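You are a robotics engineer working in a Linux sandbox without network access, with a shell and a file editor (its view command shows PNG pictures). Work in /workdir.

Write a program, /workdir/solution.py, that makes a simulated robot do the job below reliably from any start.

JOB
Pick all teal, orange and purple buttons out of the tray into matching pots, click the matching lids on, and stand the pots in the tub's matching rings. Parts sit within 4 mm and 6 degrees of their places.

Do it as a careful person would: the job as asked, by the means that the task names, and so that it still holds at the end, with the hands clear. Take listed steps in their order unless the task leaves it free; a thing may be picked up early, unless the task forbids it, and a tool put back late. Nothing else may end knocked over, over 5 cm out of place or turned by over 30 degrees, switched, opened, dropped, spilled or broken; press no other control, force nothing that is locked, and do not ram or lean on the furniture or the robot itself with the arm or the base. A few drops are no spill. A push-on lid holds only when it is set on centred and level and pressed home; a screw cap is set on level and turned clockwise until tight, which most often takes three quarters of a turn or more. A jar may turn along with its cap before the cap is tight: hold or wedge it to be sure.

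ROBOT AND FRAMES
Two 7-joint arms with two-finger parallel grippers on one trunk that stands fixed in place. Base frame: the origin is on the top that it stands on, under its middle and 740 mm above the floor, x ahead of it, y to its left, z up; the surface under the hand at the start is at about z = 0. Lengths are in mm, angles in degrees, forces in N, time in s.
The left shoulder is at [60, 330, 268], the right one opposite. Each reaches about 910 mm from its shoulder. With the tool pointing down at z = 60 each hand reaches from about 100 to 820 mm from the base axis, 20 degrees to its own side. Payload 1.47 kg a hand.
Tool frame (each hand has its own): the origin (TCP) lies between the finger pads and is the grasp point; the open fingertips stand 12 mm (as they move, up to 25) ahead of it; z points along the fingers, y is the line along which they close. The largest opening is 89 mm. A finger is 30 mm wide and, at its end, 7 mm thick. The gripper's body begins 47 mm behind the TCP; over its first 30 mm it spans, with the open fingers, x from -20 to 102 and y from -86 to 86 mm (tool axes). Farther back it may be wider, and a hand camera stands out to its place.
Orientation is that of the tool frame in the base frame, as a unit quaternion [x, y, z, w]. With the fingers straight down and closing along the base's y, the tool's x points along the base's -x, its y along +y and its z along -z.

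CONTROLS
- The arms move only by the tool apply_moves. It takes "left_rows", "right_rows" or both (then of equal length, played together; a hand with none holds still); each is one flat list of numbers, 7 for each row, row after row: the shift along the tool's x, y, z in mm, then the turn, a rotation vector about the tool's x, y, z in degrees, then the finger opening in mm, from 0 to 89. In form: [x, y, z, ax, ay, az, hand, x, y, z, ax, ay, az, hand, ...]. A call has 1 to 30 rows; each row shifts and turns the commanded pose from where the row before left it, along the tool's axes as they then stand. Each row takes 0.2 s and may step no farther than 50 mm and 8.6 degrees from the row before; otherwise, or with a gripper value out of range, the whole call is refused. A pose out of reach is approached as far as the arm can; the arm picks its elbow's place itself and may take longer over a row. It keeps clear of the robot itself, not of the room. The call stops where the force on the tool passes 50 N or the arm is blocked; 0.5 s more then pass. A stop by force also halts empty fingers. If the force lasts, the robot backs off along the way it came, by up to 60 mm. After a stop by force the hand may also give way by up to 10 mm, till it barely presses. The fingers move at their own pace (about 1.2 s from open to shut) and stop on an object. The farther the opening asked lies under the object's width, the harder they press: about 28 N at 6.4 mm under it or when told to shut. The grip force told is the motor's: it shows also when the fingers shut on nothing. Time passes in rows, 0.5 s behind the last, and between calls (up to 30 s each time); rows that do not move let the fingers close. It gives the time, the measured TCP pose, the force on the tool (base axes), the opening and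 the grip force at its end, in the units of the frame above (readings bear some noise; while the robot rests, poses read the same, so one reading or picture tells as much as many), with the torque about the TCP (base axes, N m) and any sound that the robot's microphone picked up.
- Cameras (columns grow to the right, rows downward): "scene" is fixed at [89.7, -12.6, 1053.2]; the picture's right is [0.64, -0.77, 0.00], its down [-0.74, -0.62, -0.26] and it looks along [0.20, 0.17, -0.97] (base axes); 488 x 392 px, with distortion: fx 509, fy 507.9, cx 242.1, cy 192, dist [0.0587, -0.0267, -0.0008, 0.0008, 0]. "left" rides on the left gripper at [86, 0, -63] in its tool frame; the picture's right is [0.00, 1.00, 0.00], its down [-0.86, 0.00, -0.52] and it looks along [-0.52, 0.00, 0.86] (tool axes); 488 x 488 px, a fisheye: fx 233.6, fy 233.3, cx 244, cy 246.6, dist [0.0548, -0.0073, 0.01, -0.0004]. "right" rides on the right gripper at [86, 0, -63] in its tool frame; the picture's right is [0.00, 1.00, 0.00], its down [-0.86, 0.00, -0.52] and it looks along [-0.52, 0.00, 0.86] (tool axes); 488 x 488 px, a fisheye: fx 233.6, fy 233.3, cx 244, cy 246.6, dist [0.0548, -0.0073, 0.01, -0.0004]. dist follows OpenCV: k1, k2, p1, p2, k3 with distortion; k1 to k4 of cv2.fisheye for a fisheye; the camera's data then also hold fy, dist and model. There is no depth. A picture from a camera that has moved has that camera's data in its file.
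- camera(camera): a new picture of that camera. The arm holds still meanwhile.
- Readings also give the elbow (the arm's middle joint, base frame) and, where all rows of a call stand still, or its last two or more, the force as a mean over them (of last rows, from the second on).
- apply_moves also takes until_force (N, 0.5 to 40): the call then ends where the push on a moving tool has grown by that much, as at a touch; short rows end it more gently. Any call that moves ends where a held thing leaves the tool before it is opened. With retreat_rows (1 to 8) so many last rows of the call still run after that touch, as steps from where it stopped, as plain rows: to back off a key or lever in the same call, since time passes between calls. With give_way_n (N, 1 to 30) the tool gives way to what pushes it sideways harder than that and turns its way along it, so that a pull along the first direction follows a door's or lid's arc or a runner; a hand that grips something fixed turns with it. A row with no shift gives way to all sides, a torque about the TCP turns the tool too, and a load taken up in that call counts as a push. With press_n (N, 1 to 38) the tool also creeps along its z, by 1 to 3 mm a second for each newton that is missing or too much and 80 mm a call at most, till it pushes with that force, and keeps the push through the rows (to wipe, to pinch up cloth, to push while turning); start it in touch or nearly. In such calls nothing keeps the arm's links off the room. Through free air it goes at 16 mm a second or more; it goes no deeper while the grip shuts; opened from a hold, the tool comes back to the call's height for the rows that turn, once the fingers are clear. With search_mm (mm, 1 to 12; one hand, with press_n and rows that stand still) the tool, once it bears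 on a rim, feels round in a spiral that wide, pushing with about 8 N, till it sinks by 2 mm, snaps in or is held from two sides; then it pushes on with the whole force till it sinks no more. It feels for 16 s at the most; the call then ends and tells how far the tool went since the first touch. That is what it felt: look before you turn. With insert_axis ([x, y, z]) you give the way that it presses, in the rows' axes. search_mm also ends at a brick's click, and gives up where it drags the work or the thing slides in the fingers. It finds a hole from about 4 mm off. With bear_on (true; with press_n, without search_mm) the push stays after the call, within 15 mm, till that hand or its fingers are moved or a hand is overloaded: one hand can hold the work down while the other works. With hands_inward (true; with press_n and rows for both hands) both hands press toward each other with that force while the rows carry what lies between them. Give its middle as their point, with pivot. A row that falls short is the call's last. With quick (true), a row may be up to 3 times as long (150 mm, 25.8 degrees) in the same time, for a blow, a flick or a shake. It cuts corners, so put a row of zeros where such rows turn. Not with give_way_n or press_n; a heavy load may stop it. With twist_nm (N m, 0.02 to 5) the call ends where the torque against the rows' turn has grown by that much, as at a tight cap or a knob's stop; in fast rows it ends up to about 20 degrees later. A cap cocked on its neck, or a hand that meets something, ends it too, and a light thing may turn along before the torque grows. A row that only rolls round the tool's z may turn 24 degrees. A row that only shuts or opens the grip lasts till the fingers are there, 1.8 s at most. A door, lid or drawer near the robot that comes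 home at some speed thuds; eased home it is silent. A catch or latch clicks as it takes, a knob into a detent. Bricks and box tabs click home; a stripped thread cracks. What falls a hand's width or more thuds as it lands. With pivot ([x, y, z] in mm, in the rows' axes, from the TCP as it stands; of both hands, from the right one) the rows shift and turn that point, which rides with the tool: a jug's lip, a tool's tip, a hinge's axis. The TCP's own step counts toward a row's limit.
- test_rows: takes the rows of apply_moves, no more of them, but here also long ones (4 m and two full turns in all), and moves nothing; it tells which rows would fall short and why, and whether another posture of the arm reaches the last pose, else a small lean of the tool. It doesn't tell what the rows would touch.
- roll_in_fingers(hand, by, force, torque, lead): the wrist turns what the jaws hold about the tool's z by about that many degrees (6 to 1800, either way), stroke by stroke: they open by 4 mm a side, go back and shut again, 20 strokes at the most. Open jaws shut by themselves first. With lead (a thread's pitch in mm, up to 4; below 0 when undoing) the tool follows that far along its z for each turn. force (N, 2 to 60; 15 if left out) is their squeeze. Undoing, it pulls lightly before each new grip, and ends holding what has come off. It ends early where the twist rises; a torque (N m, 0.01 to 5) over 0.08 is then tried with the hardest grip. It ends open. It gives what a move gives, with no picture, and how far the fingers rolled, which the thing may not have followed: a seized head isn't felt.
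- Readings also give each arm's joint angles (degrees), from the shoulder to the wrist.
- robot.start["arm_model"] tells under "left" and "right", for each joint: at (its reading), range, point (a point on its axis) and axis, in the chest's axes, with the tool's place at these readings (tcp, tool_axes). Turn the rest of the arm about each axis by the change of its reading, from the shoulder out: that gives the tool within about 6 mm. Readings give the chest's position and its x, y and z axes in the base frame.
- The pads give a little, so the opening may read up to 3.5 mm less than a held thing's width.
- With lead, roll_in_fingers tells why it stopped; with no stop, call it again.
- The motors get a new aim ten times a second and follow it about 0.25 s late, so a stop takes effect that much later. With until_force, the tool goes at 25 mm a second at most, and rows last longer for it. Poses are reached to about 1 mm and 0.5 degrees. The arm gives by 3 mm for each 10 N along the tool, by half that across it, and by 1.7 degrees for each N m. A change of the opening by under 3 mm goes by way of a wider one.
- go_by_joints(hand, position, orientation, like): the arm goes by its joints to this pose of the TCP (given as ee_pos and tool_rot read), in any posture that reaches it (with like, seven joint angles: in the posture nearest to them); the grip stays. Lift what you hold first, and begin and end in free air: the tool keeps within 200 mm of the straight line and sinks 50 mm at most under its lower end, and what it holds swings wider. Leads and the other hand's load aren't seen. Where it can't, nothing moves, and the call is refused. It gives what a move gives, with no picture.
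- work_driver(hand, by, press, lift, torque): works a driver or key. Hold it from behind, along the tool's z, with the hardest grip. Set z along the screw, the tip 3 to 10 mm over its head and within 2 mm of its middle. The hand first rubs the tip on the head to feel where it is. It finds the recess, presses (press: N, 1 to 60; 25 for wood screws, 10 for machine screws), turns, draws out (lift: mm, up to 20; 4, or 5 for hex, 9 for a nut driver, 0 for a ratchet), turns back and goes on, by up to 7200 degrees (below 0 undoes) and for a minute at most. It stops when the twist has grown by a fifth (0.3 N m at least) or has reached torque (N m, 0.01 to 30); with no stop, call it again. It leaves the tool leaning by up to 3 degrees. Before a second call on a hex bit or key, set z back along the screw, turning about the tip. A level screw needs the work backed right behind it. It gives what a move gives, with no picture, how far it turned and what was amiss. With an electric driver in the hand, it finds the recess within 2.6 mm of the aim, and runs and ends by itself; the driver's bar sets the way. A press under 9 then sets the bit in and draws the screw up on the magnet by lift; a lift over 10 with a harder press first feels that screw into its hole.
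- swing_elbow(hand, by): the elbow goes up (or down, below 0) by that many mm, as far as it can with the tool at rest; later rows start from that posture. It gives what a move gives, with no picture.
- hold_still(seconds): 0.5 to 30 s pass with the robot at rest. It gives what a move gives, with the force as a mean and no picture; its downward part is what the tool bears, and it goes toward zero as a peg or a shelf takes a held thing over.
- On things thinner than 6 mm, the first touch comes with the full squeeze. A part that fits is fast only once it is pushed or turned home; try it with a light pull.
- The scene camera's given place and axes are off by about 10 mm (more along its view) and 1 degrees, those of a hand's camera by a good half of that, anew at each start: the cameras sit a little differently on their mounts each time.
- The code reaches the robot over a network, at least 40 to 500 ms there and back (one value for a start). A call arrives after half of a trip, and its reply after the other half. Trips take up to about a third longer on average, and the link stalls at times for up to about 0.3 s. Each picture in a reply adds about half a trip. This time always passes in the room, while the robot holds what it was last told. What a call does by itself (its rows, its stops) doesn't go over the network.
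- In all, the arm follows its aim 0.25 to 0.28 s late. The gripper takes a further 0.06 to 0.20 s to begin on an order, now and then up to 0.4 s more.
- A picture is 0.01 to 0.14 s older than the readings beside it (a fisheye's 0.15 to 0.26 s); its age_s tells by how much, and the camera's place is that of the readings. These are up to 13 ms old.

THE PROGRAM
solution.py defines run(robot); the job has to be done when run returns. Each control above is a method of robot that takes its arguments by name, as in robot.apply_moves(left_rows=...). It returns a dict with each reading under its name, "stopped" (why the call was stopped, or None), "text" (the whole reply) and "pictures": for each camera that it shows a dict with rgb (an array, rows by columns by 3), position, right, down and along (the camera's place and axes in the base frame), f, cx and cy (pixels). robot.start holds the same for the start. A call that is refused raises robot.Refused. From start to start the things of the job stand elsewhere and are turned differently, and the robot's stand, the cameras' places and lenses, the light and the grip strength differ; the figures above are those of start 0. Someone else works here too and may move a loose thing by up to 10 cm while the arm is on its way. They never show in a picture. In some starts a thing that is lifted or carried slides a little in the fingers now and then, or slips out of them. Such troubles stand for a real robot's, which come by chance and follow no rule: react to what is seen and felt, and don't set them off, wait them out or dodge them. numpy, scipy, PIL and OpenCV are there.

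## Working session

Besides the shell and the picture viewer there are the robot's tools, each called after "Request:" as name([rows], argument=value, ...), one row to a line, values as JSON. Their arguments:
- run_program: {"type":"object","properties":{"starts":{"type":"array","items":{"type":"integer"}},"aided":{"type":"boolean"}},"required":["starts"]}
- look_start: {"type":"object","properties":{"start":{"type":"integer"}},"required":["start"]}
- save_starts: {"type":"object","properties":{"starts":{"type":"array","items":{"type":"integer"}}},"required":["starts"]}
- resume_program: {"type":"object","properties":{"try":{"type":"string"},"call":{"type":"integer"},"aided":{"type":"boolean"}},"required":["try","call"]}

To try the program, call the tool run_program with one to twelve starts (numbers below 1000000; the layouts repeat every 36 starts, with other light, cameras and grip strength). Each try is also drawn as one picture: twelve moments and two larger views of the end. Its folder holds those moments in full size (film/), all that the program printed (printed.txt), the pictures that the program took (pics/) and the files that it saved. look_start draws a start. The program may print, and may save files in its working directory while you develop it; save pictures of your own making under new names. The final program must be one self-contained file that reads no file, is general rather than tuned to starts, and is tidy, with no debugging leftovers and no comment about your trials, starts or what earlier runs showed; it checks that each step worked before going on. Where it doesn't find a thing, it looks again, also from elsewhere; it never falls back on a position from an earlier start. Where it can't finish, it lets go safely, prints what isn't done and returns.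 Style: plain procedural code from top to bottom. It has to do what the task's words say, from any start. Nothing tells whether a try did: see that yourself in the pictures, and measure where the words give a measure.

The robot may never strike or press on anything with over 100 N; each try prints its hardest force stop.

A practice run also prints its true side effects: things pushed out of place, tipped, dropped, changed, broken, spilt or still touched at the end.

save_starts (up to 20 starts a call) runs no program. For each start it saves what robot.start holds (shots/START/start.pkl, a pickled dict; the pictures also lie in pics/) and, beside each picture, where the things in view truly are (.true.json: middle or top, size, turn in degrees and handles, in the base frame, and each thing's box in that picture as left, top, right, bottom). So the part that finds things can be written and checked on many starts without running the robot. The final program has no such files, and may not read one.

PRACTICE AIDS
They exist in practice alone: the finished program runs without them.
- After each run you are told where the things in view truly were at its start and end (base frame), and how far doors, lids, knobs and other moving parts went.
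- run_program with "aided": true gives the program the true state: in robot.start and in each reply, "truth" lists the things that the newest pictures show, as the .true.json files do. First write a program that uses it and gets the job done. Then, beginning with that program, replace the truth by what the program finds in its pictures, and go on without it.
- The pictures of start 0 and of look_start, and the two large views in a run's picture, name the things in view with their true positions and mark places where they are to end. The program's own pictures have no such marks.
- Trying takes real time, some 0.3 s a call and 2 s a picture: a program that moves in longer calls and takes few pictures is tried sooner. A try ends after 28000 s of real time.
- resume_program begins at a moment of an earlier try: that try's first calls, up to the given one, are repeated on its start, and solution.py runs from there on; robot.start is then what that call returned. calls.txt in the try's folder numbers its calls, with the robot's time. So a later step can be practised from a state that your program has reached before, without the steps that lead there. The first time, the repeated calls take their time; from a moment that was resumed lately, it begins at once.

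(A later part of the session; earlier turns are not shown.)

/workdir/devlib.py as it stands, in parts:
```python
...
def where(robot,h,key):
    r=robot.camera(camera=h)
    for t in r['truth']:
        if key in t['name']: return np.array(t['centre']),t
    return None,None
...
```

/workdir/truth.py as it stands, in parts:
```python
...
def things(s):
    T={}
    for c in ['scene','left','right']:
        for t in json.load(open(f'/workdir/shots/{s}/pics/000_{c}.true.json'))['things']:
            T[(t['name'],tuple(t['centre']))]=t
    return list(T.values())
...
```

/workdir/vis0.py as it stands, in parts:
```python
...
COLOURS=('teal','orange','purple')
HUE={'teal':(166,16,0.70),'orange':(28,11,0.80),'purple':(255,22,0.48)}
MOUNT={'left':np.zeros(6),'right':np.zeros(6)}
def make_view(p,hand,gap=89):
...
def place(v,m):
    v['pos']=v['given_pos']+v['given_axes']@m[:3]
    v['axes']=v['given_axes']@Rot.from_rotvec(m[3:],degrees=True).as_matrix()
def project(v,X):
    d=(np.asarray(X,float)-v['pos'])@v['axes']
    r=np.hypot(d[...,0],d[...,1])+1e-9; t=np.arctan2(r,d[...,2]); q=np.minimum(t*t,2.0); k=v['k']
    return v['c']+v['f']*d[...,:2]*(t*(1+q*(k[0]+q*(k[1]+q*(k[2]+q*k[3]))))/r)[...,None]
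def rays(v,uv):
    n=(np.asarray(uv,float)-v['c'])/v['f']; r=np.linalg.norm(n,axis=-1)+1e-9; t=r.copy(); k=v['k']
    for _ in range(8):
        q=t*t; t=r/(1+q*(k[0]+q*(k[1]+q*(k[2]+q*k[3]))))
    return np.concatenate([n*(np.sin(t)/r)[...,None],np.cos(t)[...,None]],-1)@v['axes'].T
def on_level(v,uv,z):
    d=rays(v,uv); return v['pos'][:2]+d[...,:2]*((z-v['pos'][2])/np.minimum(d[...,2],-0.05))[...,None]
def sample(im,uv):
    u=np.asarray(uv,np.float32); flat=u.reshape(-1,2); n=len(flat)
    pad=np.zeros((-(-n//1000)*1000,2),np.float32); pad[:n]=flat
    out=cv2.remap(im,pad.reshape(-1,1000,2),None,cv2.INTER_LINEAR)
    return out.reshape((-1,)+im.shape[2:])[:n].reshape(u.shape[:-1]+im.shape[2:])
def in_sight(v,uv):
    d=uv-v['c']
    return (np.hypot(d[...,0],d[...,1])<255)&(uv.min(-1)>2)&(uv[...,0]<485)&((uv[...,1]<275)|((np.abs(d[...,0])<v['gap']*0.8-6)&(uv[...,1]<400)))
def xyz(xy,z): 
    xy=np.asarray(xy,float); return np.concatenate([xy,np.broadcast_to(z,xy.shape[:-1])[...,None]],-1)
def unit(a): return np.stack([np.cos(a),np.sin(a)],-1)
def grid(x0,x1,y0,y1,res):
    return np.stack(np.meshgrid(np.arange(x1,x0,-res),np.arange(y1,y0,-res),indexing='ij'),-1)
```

View /workdir/tmp/m.png

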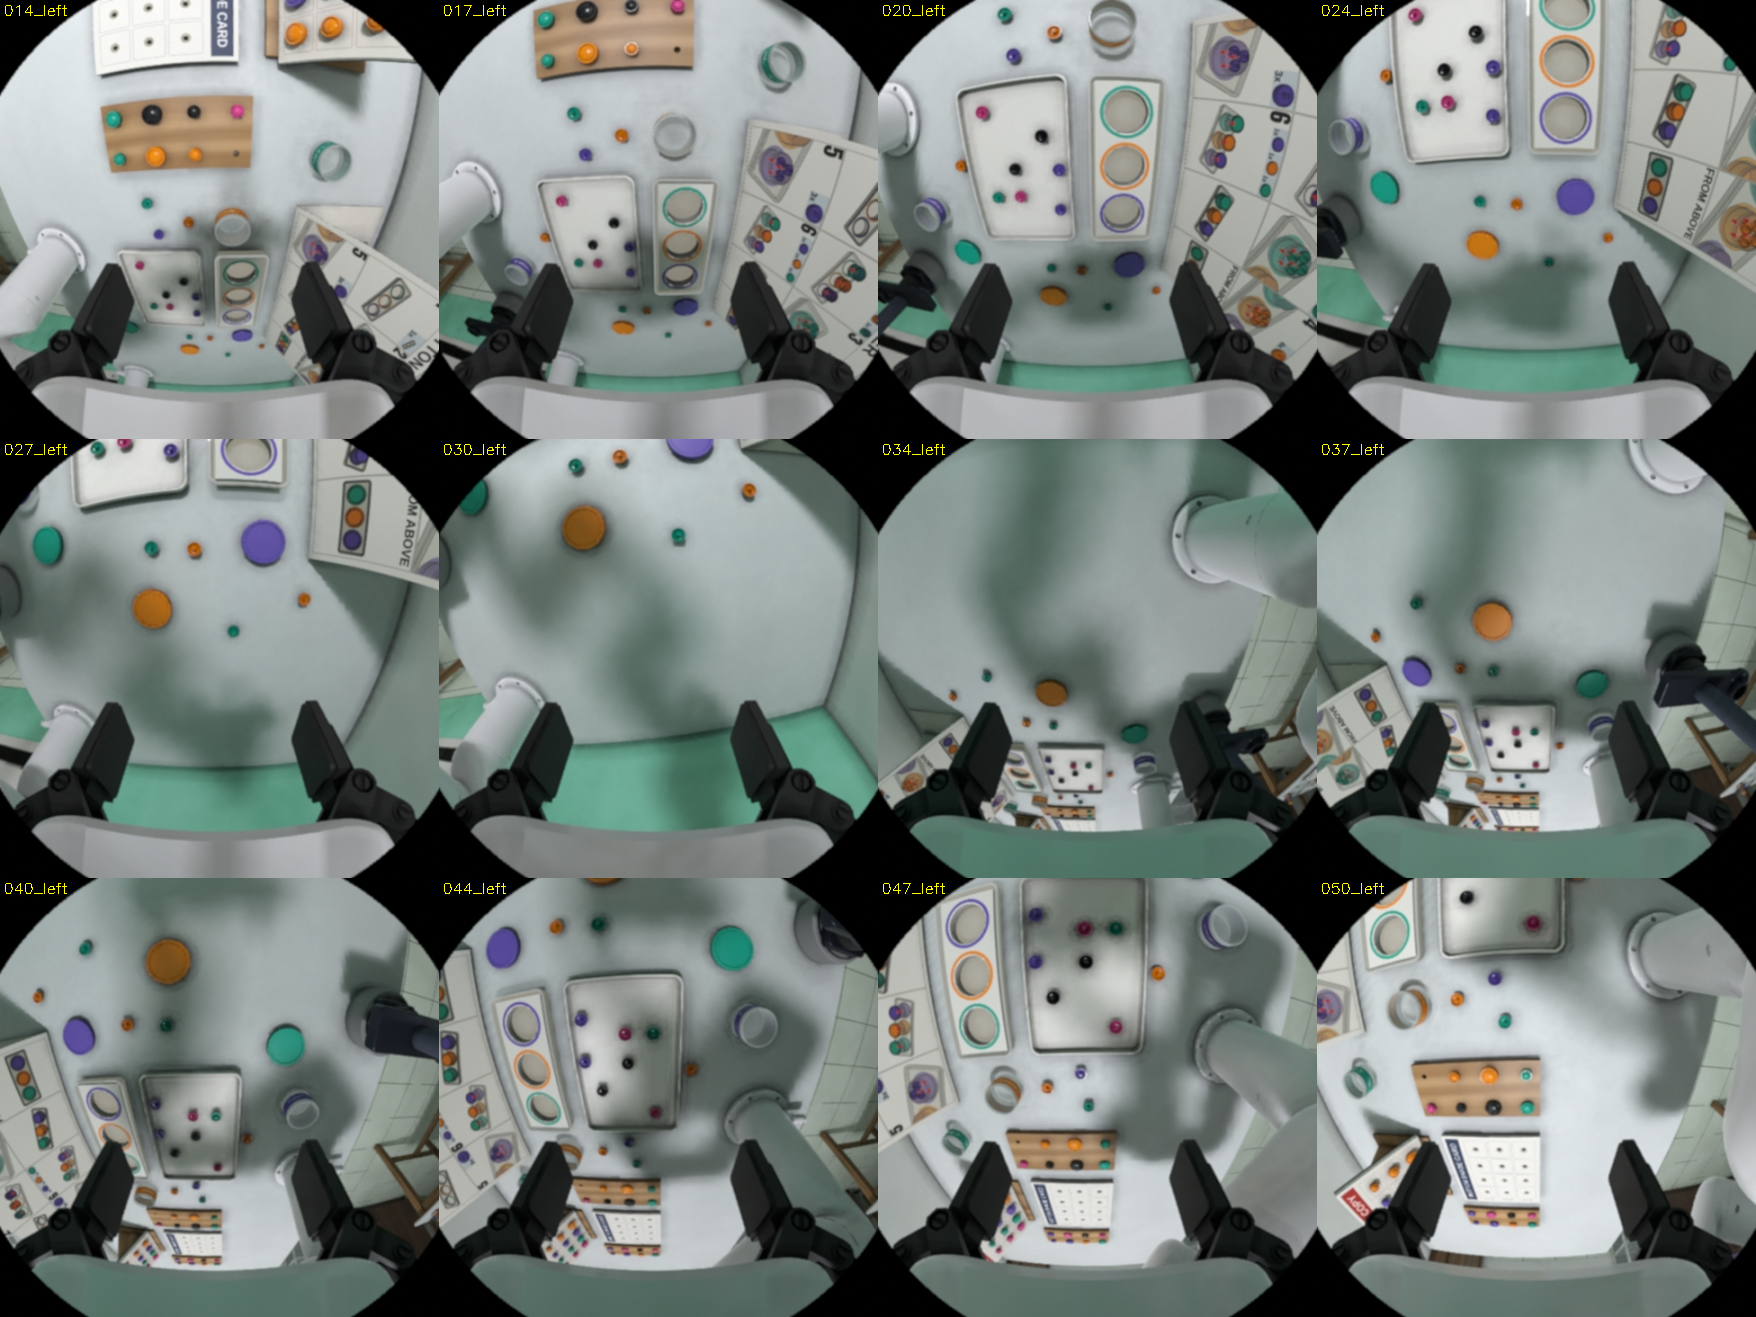

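```bash
cd /workdir; cat > vis1.py <<'EOF'
from vis0 import *
HUE['pink']=(330,18,0.70)
def arc(r,z,half=180,step=30,mid=0):
    a=np.radians(mid+(np.arange(0,360,step) if half==180 else np.arange(-half,half+1,step)))
    return xyz(r*unit(a),z)
SHAPES={
 'button':(np.vstack([arc(2,8,step=120),arc(6,7,step=45)]),arc(17,7)),
 'lid':(np.vstack([arc(12,10.5,step=60),arc(25,10.5,step=20)]),np.vstack([arc(36,0,80,20),arc(36,10.5,80,20,180)])),
 'closed':(np.vstack([arc(12,45.5,step=60),arc(25,45.5,step=20)]),arc(36,45.5,110,11,180)),
 'ring':(arc(32.1,19,step=12),np.vstack([arc(20,19),arc(40,19)])),
 'pot':(np.vstack([arc(27,19,48,12),arc(27,31,48,12)]),np.vstack([arc(27,6,48,12),arc(27,44,48,12)]))}
ANCHOR={'button':(0,7),'lid':(0,10.5),'closed':(0,45.5),'ring':(32.1,19),'pot':(27,31)}
EDGES={
 'button':[(arc(9.5,3.5,80,10),1),(arc(9.5,10,80,10,180),1)],
 'lid':[(arc(29.3,0,80,5),1),(arc(29.3,10.5,85,5,180),1)],
 'closed':[(arc(29.3,45.5,95,5,180),1)],
 'ring':[(arc(34.6,19,step=6),1),(arc(29.6,19,step=6),-1)],
 'pot':[(arc(27,15,54,3),1),(arc(27,35,54,3),-1)]}
def facing(v,xy,pts,lift=0):
    xy=np.asarray(xy,float); t=v['pos'][:2]-xy; t=(t/(np.linalg.norm(t,axis=-1,keepdims=True)+1e-9))[...,None,:]
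    return xyz(xy[...,None,:]+pts[:,:1]*t+pts[:,1:2]*t[...,::-1]*[-1,1],pts[:,2]+lift)
def match(v,kind,colour,xy,lift=0):
    means=[]; seen=True
    for pts in SHAPES[kind]:
        uv=project(v,facing(v,xy,pts,lift)); ok=in_sight(v,uv)
        means.append((np.clip(2.5*sample(v[colour],uv)-0.6,0,1)*ok).sum(-1)/np.maximum(ok.sum(-1),1))
        seen=seen&(ok.mean(-1)>0.75)
    off=np.linalg.norm(v['pos'][:2]-xy,axis=-1); slant=np.degrees(np.arctan2(off,v['pos'][2]-ANCHOR[kind][1]))
    seen=seen&(slant<60)&(slant>(24 if kind=='pot' else -1))
    return means[0]-means[1],seen/(off**2+v['pos'][2]**2)**0.5
def agreed(views,kind,colour,xy):
    s,w=np.array([match(v,kind,colour,xy) for v in views]).transpose(1,0,2)
    return (s*w).sum(0)/(w.sum(0)+1e-12),(w>0).sum(0)
def peaks(xy,score,least,apart):
    out=[]
    for i in np.argsort(-score):
        if score[i]<least: break
        if all(np.linalg.norm(xy[i]-p)>apart for p,_ in out): out.append((xy[i],score[i]))
    return out
def spot(v,kind,colour,least=0.4):
    uv=np.argwhere(v[colour]>0.5)[:,::-1].astype(float); uv=uv[in_sight(v,uv)]
    r,z=ANCHOR[kind]; xy=on_level(v,uv,z); t=v['pos'][:2]-xy; far=np.linalg.norm(t,axis=1)
    xy=(xy-r*t/(far[:,None]+1e-9))[far<1.8*v['pos'][2]]
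    xy=np.unique(np.round(xy/2),axis=0)*2
    if not len(xy): return []
    s,w=match(v,kind,colour,xy)
    return peaks(xy,s*(w>0),least,14 if kind=='button' else 30)
def search(views,kind,colour,least=0.45):
    seeds=[p for v in views for p in spot(v,kind,colour)]
    if not seeds: return []
    xy=np.array([p for p,_ in peaks(np.array([p for p,_ in seeds]),np.array([s for _,s in seeds]),0,5)])
    xy=(xy[:,None]+grid(-4.1,4,-4.1,4,2).reshape(-1,2)).reshape(-1,2)
    s,n=agreed(views,kind,colour,xy)
    return peaks(xy,s*(n>=min(2,len(views))),least,14 if kind=='button' else 30)
def edge_points(v,kind,colour,xy,reach=4,lift=0):
    """pixels on the coloured outline, with their height and radius"""
    found=[]; steps=np.arange(-reach-1,reach+1.01,0.25)
    for pts,sign in EDGES[kind]:
        P=facing(v,xy,pts,lift); radius=np.linalg.norm(pts[0,:2]); n=xyz((P[:,:2]-xy)/radius,0)
        uv=project(v,P[:,None]+n[:,None]*steps[:,None]); t=sample(v[colour],uv)
        drop=sign*(t[:,:-8]-t[:,8:]); top=drop.max(1,keepdims=True)
        near=np.abs(np.arange(drop.shape[1])-drop.argmax(1)[:,None])<=6
        w=np.clip(drop-0.6*top,0,None)*near; at=(w*steps[4:-4]).sum(1)/(w.sum(1)+1e-9)
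        ok=in_sight(v,uv).all(1)&(top[:,0]>0.2)&(np.abs(at)<reach-0.3)
        found.append(np.c_[project(v,P+n*at[:,None]),P[:,2],np.full(len(P),radius)][ok])
    return np.vstack(found)
def misfit(v,e,xy):
    return np.linalg.norm(on_level(v,e[:,:2],e[:,2])-xy,axis=1)-e[:,3]
def refine(views,kind,colour,xy,lift=0):
    xy=np.array(xy,float); share=0
    views=[v for v in views if match(v,kind,colour,xy,lift)[1]>0]
    for reach in(5,2.5):
        E=[(v,edge_points(v,kind,colour,xy,reach,lift)) for v in views]
        if sum(len(e) for _,e in E)<12: return xy,0
        P=np.vstack([on_level(v,e[:,:2],e[:,2]) for v,e in E]); R=np.concatenate([e[:,3] for _,e in E])
        fit=least_squares(lambda c:np.linalg.norm(P-c,axis=1)-R,xy,loss='cauchy',f_scale=0.8); xy=fit.x
        share=(np.abs(fit.fun)<1.2).sum()/(len(views)*sum(len(p) for p,_ in EDGES[kind]))
    return xy,share
def calibrate(views,hand):
    rings={}; seen=[]
    for c in COLOURS:
        hits=[(v,h[0][0]) for v in views for h in[spot(v,'ring',c,0.45)] if h]
        if len(hits)<2: return None
        rings[c]=np.median([p for _,p in hits],axis=0)
        seen+=[(v,c,p) for v,p in hits if np.linalg.norm(p-rings[c])<30]
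    x=np.r_[MOUNT[hand],np.ravel([rings[c] for c in COLOURS])]
    for reach in(4,2):
        E=[(v,COLOURS.index(c),edge_points(v,'ring',c,p,reach)) for v,c,p in seen]
        def residual(x):
            for v in views: place(v,x[:6])
            c=x[6:].reshape(3,2); gaps=np.sort(np.linalg.norm(c-np.roll(c,1,0),axis=1))
            return np.concatenate([misfit(v,e,c[i])*250/np.linalg.norm(v['pos']-xyz(c[i],19)) for v,i,e in E]+[x[:3]/20,x[3:6]/2]+[gaps-[74,74,148]]*40)
        fit=least_squares(residual,x,loss='soft_l1',f_scale=0.4); x=fit.x; residual(x)
        seen=[(v,c,x[6:].reshape(3,2)[i]) for v in views for i,c in enumerate(COLOURS) if match(v,'ring',c,x[6:].reshape(3,2)[i])[1]>0]
    MOUNT[hand][:]=x[:6]
    return dict(zip(COLOURS,x[6:].reshape(3,2))),np.std(fit.fun),len(seen)
EOF
cat > tmp/a.py <<'EOF'
import sys,time,pickle; sys.path.insert(0,'/workdir')
from vis1 import *; from data import *; from truth import *
M={}
for s,d in sorted(NEW.items()):
    t0=time.time(); MOUNT['left'][:]=0
    V=[make_view(p,p['hand']) for p in views(d)]; T=things(s); tub=[t for t in T if 'tub' in t['name']][0]
    rings,rms,n=calibrate(V,'left'); M[s]=MOUNT['left'].copy()
    print(s,'m',MOUNT['left'].round(1),'rms %.2f'%rms,n,'dC',(rings['orange']-tub['centre'][:2]).round(1),'t %.1f'%(time.time()-t0))
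    for kind,key in(('button',' coat button'),('pot',' button pot'),('lid',' snap lid')):
        E=[];S=[];F=[];miss=[]
        for c in COLOURS:
            P=[t['centre'] for t in T if t['name']==c+key]; used=set()
            for xy,sc in search(V,kind,c,0.3):
                i=[i for i,p in enumerate(P) if np.linalg.norm(xy-p[:2])<10]
                if i: q,sh=refine(V,kind,c,xy,P[i[0]][2]-7 if kind=='button' else 0); E.append(q-P[i[0]][:2]); S.append((sc,sh)); used.add(i[0])
                else: F.append('%s(%d,%d)%.2f'%(c[0],*xy,sc))
            miss+=[p for i,p in enumerate(P) if i not in used]
        print('   ',kind,'maxerr %.1f'%np.linalg.norm(E,axis=1).max(),'min',np.min(S,0).round(2),'MISS %s'%miss if miss else '',' '.join(F))
    print('    t %.1f'%(time.time()-t0))
pickle.dump(M,open('tmp/mounts.pkl','wb'))
EOF
python tmp/a.py
```

```text
1 m [ 3.2  3.5 -6.2  0.4  0.3 -0.7] rms 0.34 19 dC [-0.2  1.1] t 1.1
    button maxerr 2.8 min [0.9  0.36]  t(260,478)0.68 t(258,420)0.63 t(384,-226)0.45 t(338,-216)0.45 t(368,-240)0.45 t(346,-236)0.44 t(384,-208)0.43 t(348,-198)0.43 t(374,-196)0.41 t(620,208)0.38 t(708,114)0.37 t(360,-190)0.34 t(622,74)0.31 o(562,560)0.53 o(470,322)0.50 o(344,-90)0.47 o(378,-84)0.47 o(336,-78)0.46 o(366,-92)0.46 o(344,-52)0.45 o(378,-58)0.45 o(364,-48)0.43 o(504,584)0.41 o(442,490)0.40 o(474,596)0.39 o(644,566)0.38 o(416,488)0.38 o(706,154)0.37 o(442,410)0.36 o(372,420)0.35 o(334,-64)0.34 o(442,448)0.34 o(620,566)0.33 o(608,176)0.33 o(248,402)0.31 o(318,412)0.31 o(272,402)0.30 p(710,194)0.59 p(120,212)0.48 p(472,-86)0.47 p(448,-88)0.47 p(476,-52)0.46 p(438,-78)0.46 p(442,-50)0.45 p(480,-74)0.45 p(462,-44)0.44 p(436,-64)0.41 p(122,232)0.39 p(710,118)0.34 p(626,296)0.31 p(600,-76)0.30
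    pot maxerr 1.5 min [0.6  0.69]  t(364,-204)0.31 o(360,-60)0.35 p(450,-68)0.34 p(708,206)0.32
    lid maxerr 1.1 min [1.  0.7]  o(358,-70)1.00 o(302,422)0.32 p(458,-64)0.98
    t 2.7
2 m [ 4.7  5.1 -1.  -0.3 -0.  -0.2] rms 0.35 19 dC [0.2 0.1] t 1.3
    button maxerr 1.9 min [0.98 0.44]  t(258,690)0.80 t(260,276)0.79 t(260,216)0.56 t(712,-122)0.51 t(602,-280)0.49 t(708,-198)0.46 t(620,-72)0.36 t(718,518)0.35 t(624,-238)0.33 t(648,-234)0.33 t(692,-98)0.31 t(592,-270)0.31 t(618,486)0.30 o(474,542)0.55 o(472,360)0.53 o(250,612)0.53 o(474,468)0.52 o(474,394)0.50 o(442,204)0.48 o(444,288)0.48 o(248,662)0.48 o(146,-184)0.48 o(444,612)0.47 o(128,-148)0.47 o(172,-168)0.45 o(126,-164)0.45 o(444,144)0.45 o(140,-138)0.45 o(162,-180)0.45 o(610,-66)0.45 o(474,506)0.44 o(132,-178)0.44 o(160,-138)0.44 o(474,438)0.44 o(172,-152)0.43 o(420,288)0.42 o(246,286)0.42 o(710,-160)0.41 o(598,-308)0.41 o(476,408)0.40 o(474,422)0.39 o(272,612)0.38 o(472,380)0.38 o(318,700)0.38 o(474,484)0.37 o(476,520)0.37 o(300,288)0.37 o(282,286)0.36 o(442,246)0.36 o(248,200)0.35 o(248,236)0.34 o(452,156)0.34 o(430,-88)0.34 o(390,610)0.33 o(414,614)0.33 o(490,-114)0.32 o(338,288)0.32 o(620,-272)0.31 o(390,288)0.31 o(372,204)0.30 p(374,688)0.82 p(604,-222)0.52 p(708,-114)0.49 p(458,-270)0.48 p(496,-302)0.48 p(472,-308)0.46 p(494,-268)0.46 p(460,-300)0.45 p(500,-286)0.44 p(478,-262)0.43 p(376,702)0.42 p(600,14)0.39 p(456,-286)0.39 p(634,56)0.32 p(280,132)0.31
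    pot maxerr 1.2 min [0.78 0.83]  t(252,700)0.38 o(362,622)0.39 o(450,-92)0.37 o(308,622)0.35 o(156,-154)0.35 o(484,384)0.31 p(474,-276)0.44Traceback (most recent call last):
  File "/workdir/tmp/a.py", line 18, in <module>
    print('   ',kind,'maxerr %.1f'%np.linalg.norm(E,axis=1).max(),'min',np.min(S,0).round(2),'MISS %s'%miss if miss else '',' '.join(F))
                                   ~~~~~~~~~~~~~~^^^^^^^^^^
    return sqrt(add.reduce(s, axis=axis, keepdims=keepdims))
                ~~~~~~~~~~^^^^^^^^^^^^^^^^^^^^^^^^^^^^^^^^^
numpy.exceptions.AxisError: axis 1 is out of bounds for array of dimension 1
```

```bash
cd /workdir; python - <<'EOF'
import re
s=open('vis1.py').read()
s=s.replace("x=np.r_[MOUNT[hand],np.ravel([rings[c] for c in COLOURS])]","x=np.r_[MOUNT[hand],np.ravel([rings[c] for c in COLOURS]),0,0,0]")
s=s.replace("x[6:].reshape","x[6:12].reshape")
s=s.replace("misfit(v,e,c[i])*250/np.linalg.norm(v['pos']-xyz(c[i],19)) for","misfit(v,e,c[i])*250/np.linalg.norm(v['pos']-xyz(c[i],19))-x[12+i]*np.sign(e[:,3]-32.1) for")
s=s.replace("np.std(fit.fun),len(seen)","np.std(fit.fun),(len(seen),x[12:].round(2))")
s=s.replace("return peaks(xy,s*(n>=min(2,len(views))),least","return peaks(xy,s-0.1*(n<min(2,len(views))),least")
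open('vis1.py','w').write(s)
EOF
sed -i "s/search(V,kind,c,0.3)/search(V,kind,c,0.55 if kind=='button' else 0.42)/; s/E=\[\];S=\[\]/E=[(0,0)];S=[(1,1)]/" tmp/a.py; python tmp/a.py
```

```text
1 m [ 3.2  3.5 -6.1  0.4  0.3 -0.7] rms 0.29 (19, array([-0.16,  0.13, -0.22])) dC [-0.2  1.1] t 1.2
    button maxerr 2.9 min [0.9  0.35]  t(262,904)0.88 t(508,684)0.74 t(260,478)0.68 t(882,-32)0.65 t(560,702)0.65 t(258,420)0.63 t(548,692)0.57 p(506,628)0.75 p(560,634)0.62 p(638,646)0.59 p(710,194)0.59 p(622,642)0.59 p(376,892)0.56
    pot maxerr 1.5 min [0.61 0.69]  
    lid maxerr 1.2 min [1.   0.69]  o(358,-70)1.00 p(458,-64)0.98
    t 2.8
2 m [ 4.6  4.9 -1.  -0.3 -0.  -0.2] rms 0.26 (19, array([-0.3 , -0.02, -0.28])) dC [0.1 0.2] t 1.4
    button maxerr 1.9 min [0.98 0.44]  t(258,690)0.80 t(260,276)0.79 t(260,216)0.56 o(604,-320)0.65 p(428,624)0.90 p(430,686)0.90 p(710,-112)0.90 p(374,688)0.82 p(600,-348)0.74
    pot maxerr 1.2 min [0.78 0.83]  p(474,-276)0.44
    lid maxerr 0.4 min [0.9  0.76]  o(152,-162)1.00 p(478,-284)1.00
    t 3.7
6 m [-8.1  3.1 -5.7  0.2  0.  -0. ] rms 0.26 (19, array([-0.68,  0.  , -0.42])) dC [0.  0.8] t 1.3
    button maxerr 3.0 min [0.82 0.23]  t(258,904)0.90 t(508,682)0.85 t(260,478)0.71 t(562,700)0.67 t(258,418)0.62 o(884,6)0.67 o(-158,564)0.60 o(560,558)0.60 o(250,868)0.60 o(474,560)0.59 o(442,490)0.58 p(508,626)0.86 p(562,634)0.69 p(628,642)0.65 p(644,646)0.64 p(706,82)0.56
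    pot maxerr 3.2 min [0.67 0.39]  o(266,812)0.55 o(326,814)0.51 o(788,-206)0.50 o(366,812)0.49 o(296,816)0.44
    lid maxerr 1.1 min [0.98 0.61]  o(458,-50)1.00 p(124,10)1.00
    t 3.5
7 m [ 0.9 -2.2  4.3  0.2  0.3  0.1] rms 0.27 (19, array([-0.24, -0.04, -0.28])) dC [ 0.4 -0.1] t 1.3
    button maxerr 3.0 min [0.85 0.32]  t(262,800)0.86 t(258,376)0.72 t(260,316)0.55 o(250,716)0.57 p(706,72)0.78 p(370,798)0.56
    pot maxerr 0.9 min [0.83 0.56]  
    lid maxerr 0.2 min [0.94 0.66]  o(366,-194)1.00 p(464,-202)0.99
    t 3.4
11 m [-2.6  0.5 -2.3 -0.1  0.4 -0.7] rms 0.22 (19, array([-0.35, -0.09, -0.3 ])) dC [ 0.1 -0.2] t 1.4
    button maxerr 2.3 min [0.93 0.48]  t(262,798)0.90 t(260,378)0.78 t(260,318)0.65 o(250,712)0.61 o(-138,522)0.57 p(372,798)0.70 p(720,140)0.56
    pot maxerr 0.8 min [0.84 0.79]  
    lid maxerr 0.2 min [0.97 0.92]  o(360,-176)1.00 p(460,-176)1.00
    t 3.8
15 m [  1.7  -4.4 -11.1   0.1  -0.5   0.2] rms 0.29 (19, array([-0.37, -0.04, -0.3 ])) dC [0.4 0.4] t 1.3
    button maxerr 2.2 min [0.87 0.35]  t(506,678)0.86 t(264,894)0.74 t(260,478)0.71 t(558,696)0.68 t(850,-58)0.65 t(870,-62)0.59 t(258,416)0.58 t(546,688)0.57 o(566,558)0.60 o(250,866)0.56 p(506,624)0.82 p(556,628)0.69 p(626,636)0.63 p(640,638)0.61
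    pot maxerr 0.7 min [0.74 0.75]  o(304,812)0.45 o(266,808)0.44
    lid maxerr 1.4 min [1.   0.79]  o(242,-70)1.00 p(444,-212)0.96
    t 3.3
18 m [ 5.2  3.   4.4 -0.   0.1  0.8] rms 0.32 (17, array([-0.07,  0.1 , -0.13])) dC [-0.2  0. ] t 1.2
    button maxerr 2.8 min [0.85 0.36]  t(258,582)0.70 t(258,518)0.61 o(552,700)0.70 o(508,688)0.66 o(498,678)0.62 p(712,270)0.59
    pot maxerr 1.7 min [0.63 0.56]  
    lid maxerr 0.7 min [1.   0.42]  o(310,-66)1.00 p(466,30)0.99
    t 2.8
24 m [ 6.1  0.4  1.9  0.4 -0.5  0.2] rms 0.24 (19, array([-0.31, -0.1 , -0.31])) dC [ 0.6 -1. ] t 1.3
    button maxerr 2.3 min [0.94 0.39]  t(206,578)0.83 t(208,518)0.73 o(448,686)0.69 o(490,704)0.63 o(-146,578)0.58 o(556,658)0.56 p(824,162)0.55
    pot maxerr 2.6 min [0.83 0.69]  
    lid maxerr 1.8 min [0.99 0.88]  o(422,-26)1.00 p(308,-68)1.00
    t 3.3
26 m [-2.6  0.3  4.4  0.8 -0.5 -0.9] rms 0.25 (19, array([-0.71, -0.07, -0.51])) dC [0.  0.5] t 1.4
    button maxerr 3.2 min [0.87 0.35]  t(508,682)0.80 t(260,478)0.75 t(552,694)0.65 t(258,418)0.57 o(-164,566)0.67 o(248,870)0.62 o(560,558)0.60 o(530,304)0.60 o(-130,552)0.60 o(472,558)0.59 o(442,488)0.58 o(-150,560)0.57 p(508,626)0.89 p(562,636)0.63 p(654,650)0.60 p(628,644)0.60
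    pot maxerr 2.7 min [0.48 0.4 ]  o(362,812)0.61 o(266,812)0.58 o(320,814)0.50
    lid maxerr 0.4 min [0.98 0.69]  o(308,-166)1.00 o(424,422)0.43 p(466,-144)0.99
    t 3.5
32 m [-0.6  1.2  6.6  0.   0.3  0.3] rms 0.28 (18, array([-0.72, -0.05, -0.57])) dC [-1.   0.2] t 1.4
    button maxerr 3.1 min [0.88 0.33]  t(258,800)0.90 t(258,376)0.69 o(-176,540)0.72 o(-160,534)0.69 o(-130,524)0.66 o(472,456)0.64 o(248,714)0.62 o(442,388)0.61 o(474,570)0.57 o(250,764)0.56 p(372,798)0.77
    pot maxerr 1.9 min [0.87 0.74]  o(262,768)0.48 o(266,720)0.48
    lid maxerr 0.5 min [1.   0.36]  o(226,-248)1.00 o(424,322)0.44 o(290,714)0.43 p(504,-248)1.00
    t 3.9
```

```bash
cd /workdir; cat > tmp/a.py <<'EOF'
import sys,time,pickle; sys.path.insert(0,'/workdir')
from vis1 import *; from data import *; from truth import *
M=pickle.load(open('tmp/mounts.pkl','rb'))
def tall_points(views):
    sift=cv2.SIFT_create(contrastThreshold=0.015,edgeThreshold=12); F=[]
    for v in views:
        g=cv2.resize(cv2.cvtColor(v['rgb'],cv2.COLOR_RGB2GRAY),None,fx=2,fy=2,interpolation=cv2.INTER_CUBIC)
        k,d=sift.detectAndCompute(g,None); uv=np.array([p.pt for p in k])/2-0.375
        r=np.linalg.norm(uv-v['c'],axis=1); ok=(r<258)&(uv[:,1]<400)&(sample(v['rgb'],uv).max(1)>45)
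        d=np.sqrt(d[ok]/d[ok].sum(1,keepdims=True)); F.append((v['pos'],rays(v,uv[ok]),d))
    out=[]
    for i,(p,a,da) in enumerate(F):
        got=[]
        for j,(q,b,db) in enumerate(F):
            if i==j or np.linalg.norm(p-q)>330: continue
            n=np.cross(q-p,a); n/=np.linalg.norm(n,axis=1,keepdims=True)
            sim=da@db.T*(np.abs(n@b.T)<0.006); m=sim.argmax(1); bb=b[m]; c=(a*bb).sum(1)
            t=(a@(q-p)-c*(bb@(q-p)))/(1-c*c+1e-9); u=t*c-bb@(q-p)
            got.append(np.where((sim.max(1)>0.85)&(t>60)&(u>60)&(c<0.99),t,np.nan))
        got=np.sort(np.array(got).T,1); same=np.diff(got,axis=1)<0.03*got[:,1:]
        k=same.any(1); t=got[np.arange(len(got)),same.argmax(1)]
        out.append(p+a[k]*t[k,None])
    return np.vstack(out)
ims=[]
for s,d in sorted(NEW.items()):
    MOUNT['left'][:]=M[s]; t0=time.time()
    V=[make_view(p,p['hand']) for p in views(d)]; P=tall_points(V); print(s,len(P),(P[:,2]>30).sum(),'%.1f'%(time.time()-t0))
    G=grid(0,760,-450,750,2); S=[]
    for v in V:
        uv=project(v,xyz(G,5)); S.append(np.where(in_sight(v,uv)[...,None],sample(v['rgb'],uv),np.nan))
    import warnings; warnings.simplefilter('ignore')
    im=np.nan_to_num(np.nanmedian(np.array(S,np.float32),0)).astype(np.uint8)
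    for x,y,z in P[P[:,2]>30]: cv2.circle(im,(int((750-y)/2),int((760-x)/2)),2,(255,int(min(z,255)),0),-1)
    cv2.putText(im,str(s),(5,20),0,0.7,(0,0,255),2); ims.append(im)
cv2.imwrite('tmp/m.png',np.vstack([np.hstack(ims[i:i+3]) for i in range(0,9,3)])[:,:,::-1])
EOF
python tmp/a.py
```

```text
1 1364 701 3.0
2 2885 1116 3.9
6 2081 1008 3.4
7 1738 649 3.1
11 4058 1858 5.0
15 2527 1384 3.5
18 965 559 2.5
24 5448 2752 6.1
26 2116 1027 3.2
32 4332 1897 5.3
```

View /workdir/tmp/m.png

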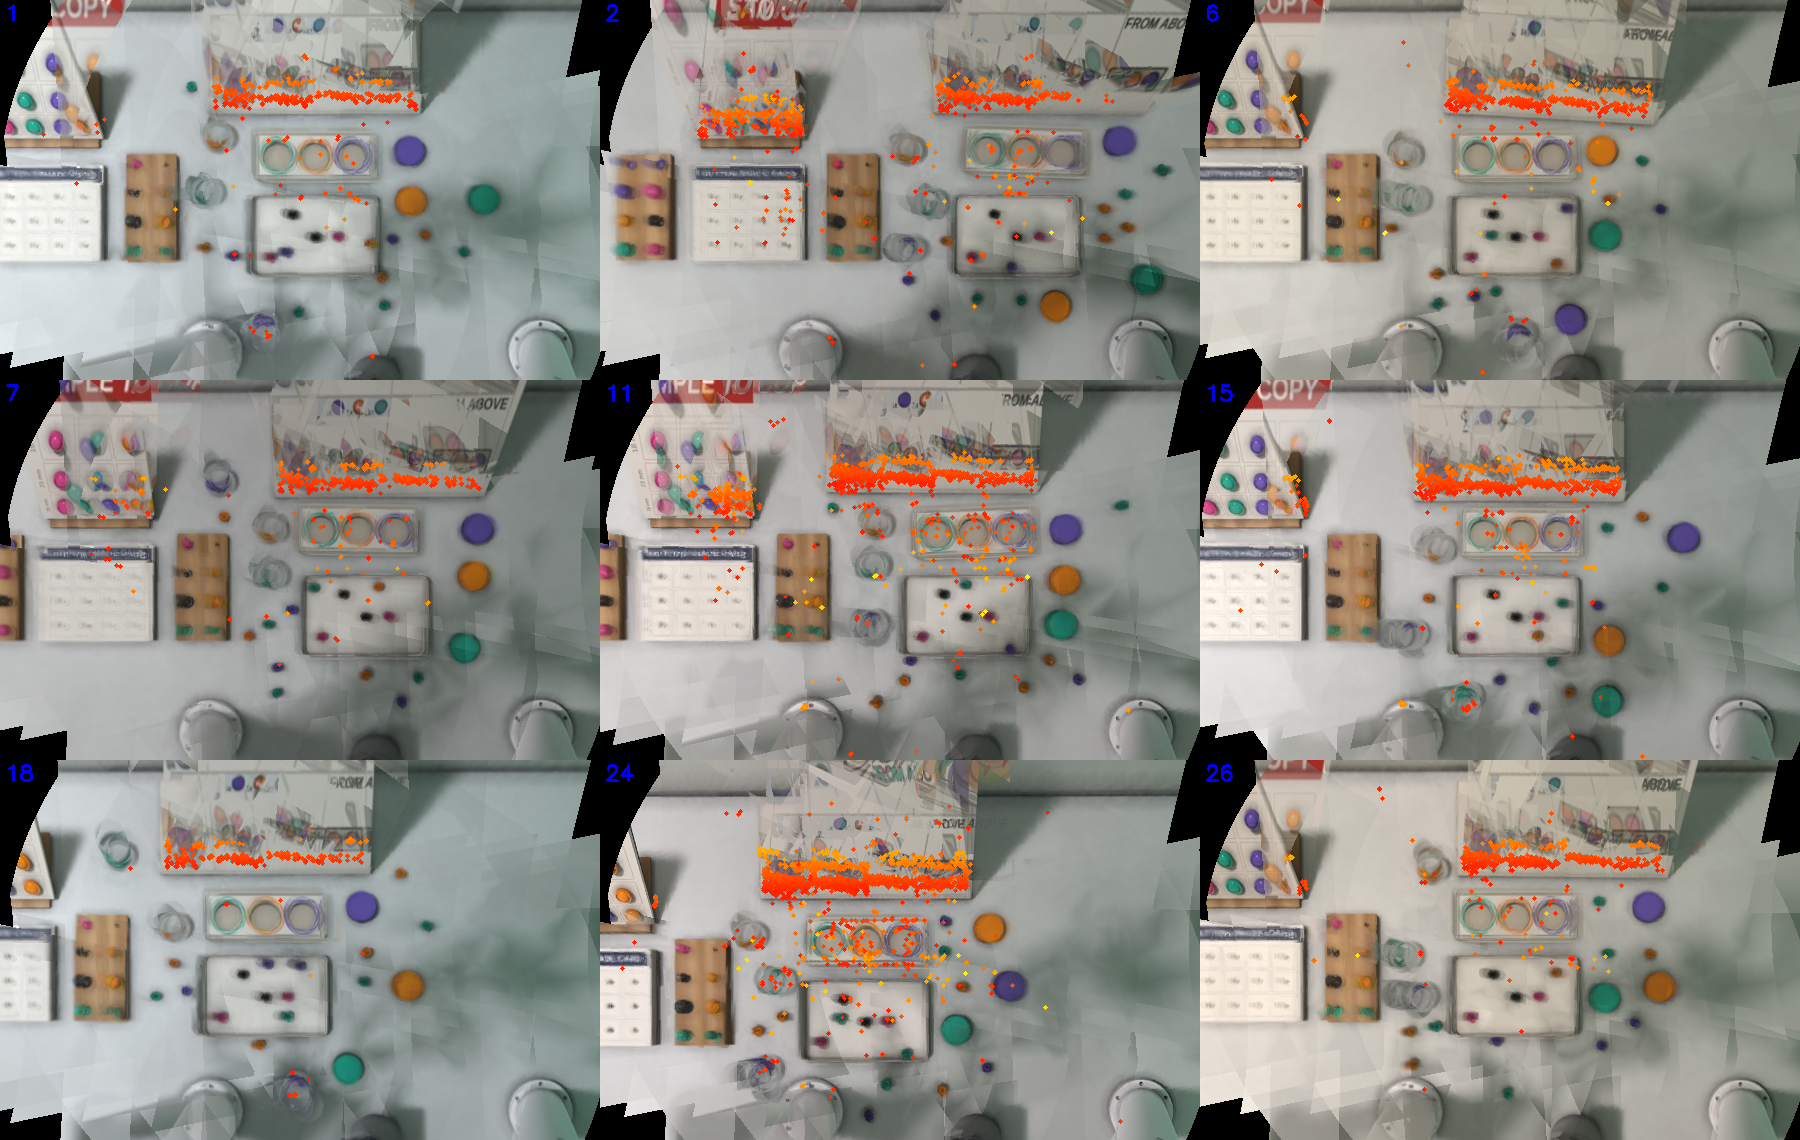

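```bash
cd /workdir; cat > tmp/a.py <<'EOF'
import sys,time,pickle,warnings; sys.path.insert(0,'/workdir'); warnings.simplefilter('ignore')
from vis1 import *; from data import *; from truth import *
M=pickle.load(open('tmp/mounts.pkl','rb'))
ims=[]
for s in(24,):
    MOUNT['left'][:]=M[s]
    V=[make_view(p,p['hand']) for p in views(NEW[s])]
    for z in(4,14,18,22):
        G=grid(140,340,60,360,0.5); S=[]
        for v in V:
            uv=project(v,xyz(G,z)); ok=in_sight(v,uv)&(np.linalg.norm(G-v['pos'][:2],axis=-1)<350); S.append(np.where(ok[...,None],sample(v['rgb'],uv),np.nan))
        im=np.nan_to_num(np.nanmean(np.array(S,np.float32),0)).astype(np.uint8)
        for i in range(0,600,20): cv2.line(im,(i,0),(i,5+5*(i%100==0)),(255,0,0)); cv2.line(im,(0,i),(5+5*(i%100==0),i),(255,0,0))
        ims.append(im)
cv2.imwrite('tmp/m.png',np.vstack([np.hstack(ims[i:i+2]) for i in range(0,4,2)])[:,:,::-1])
EOF
python tmp/a.py
```

```text
(no output)
```

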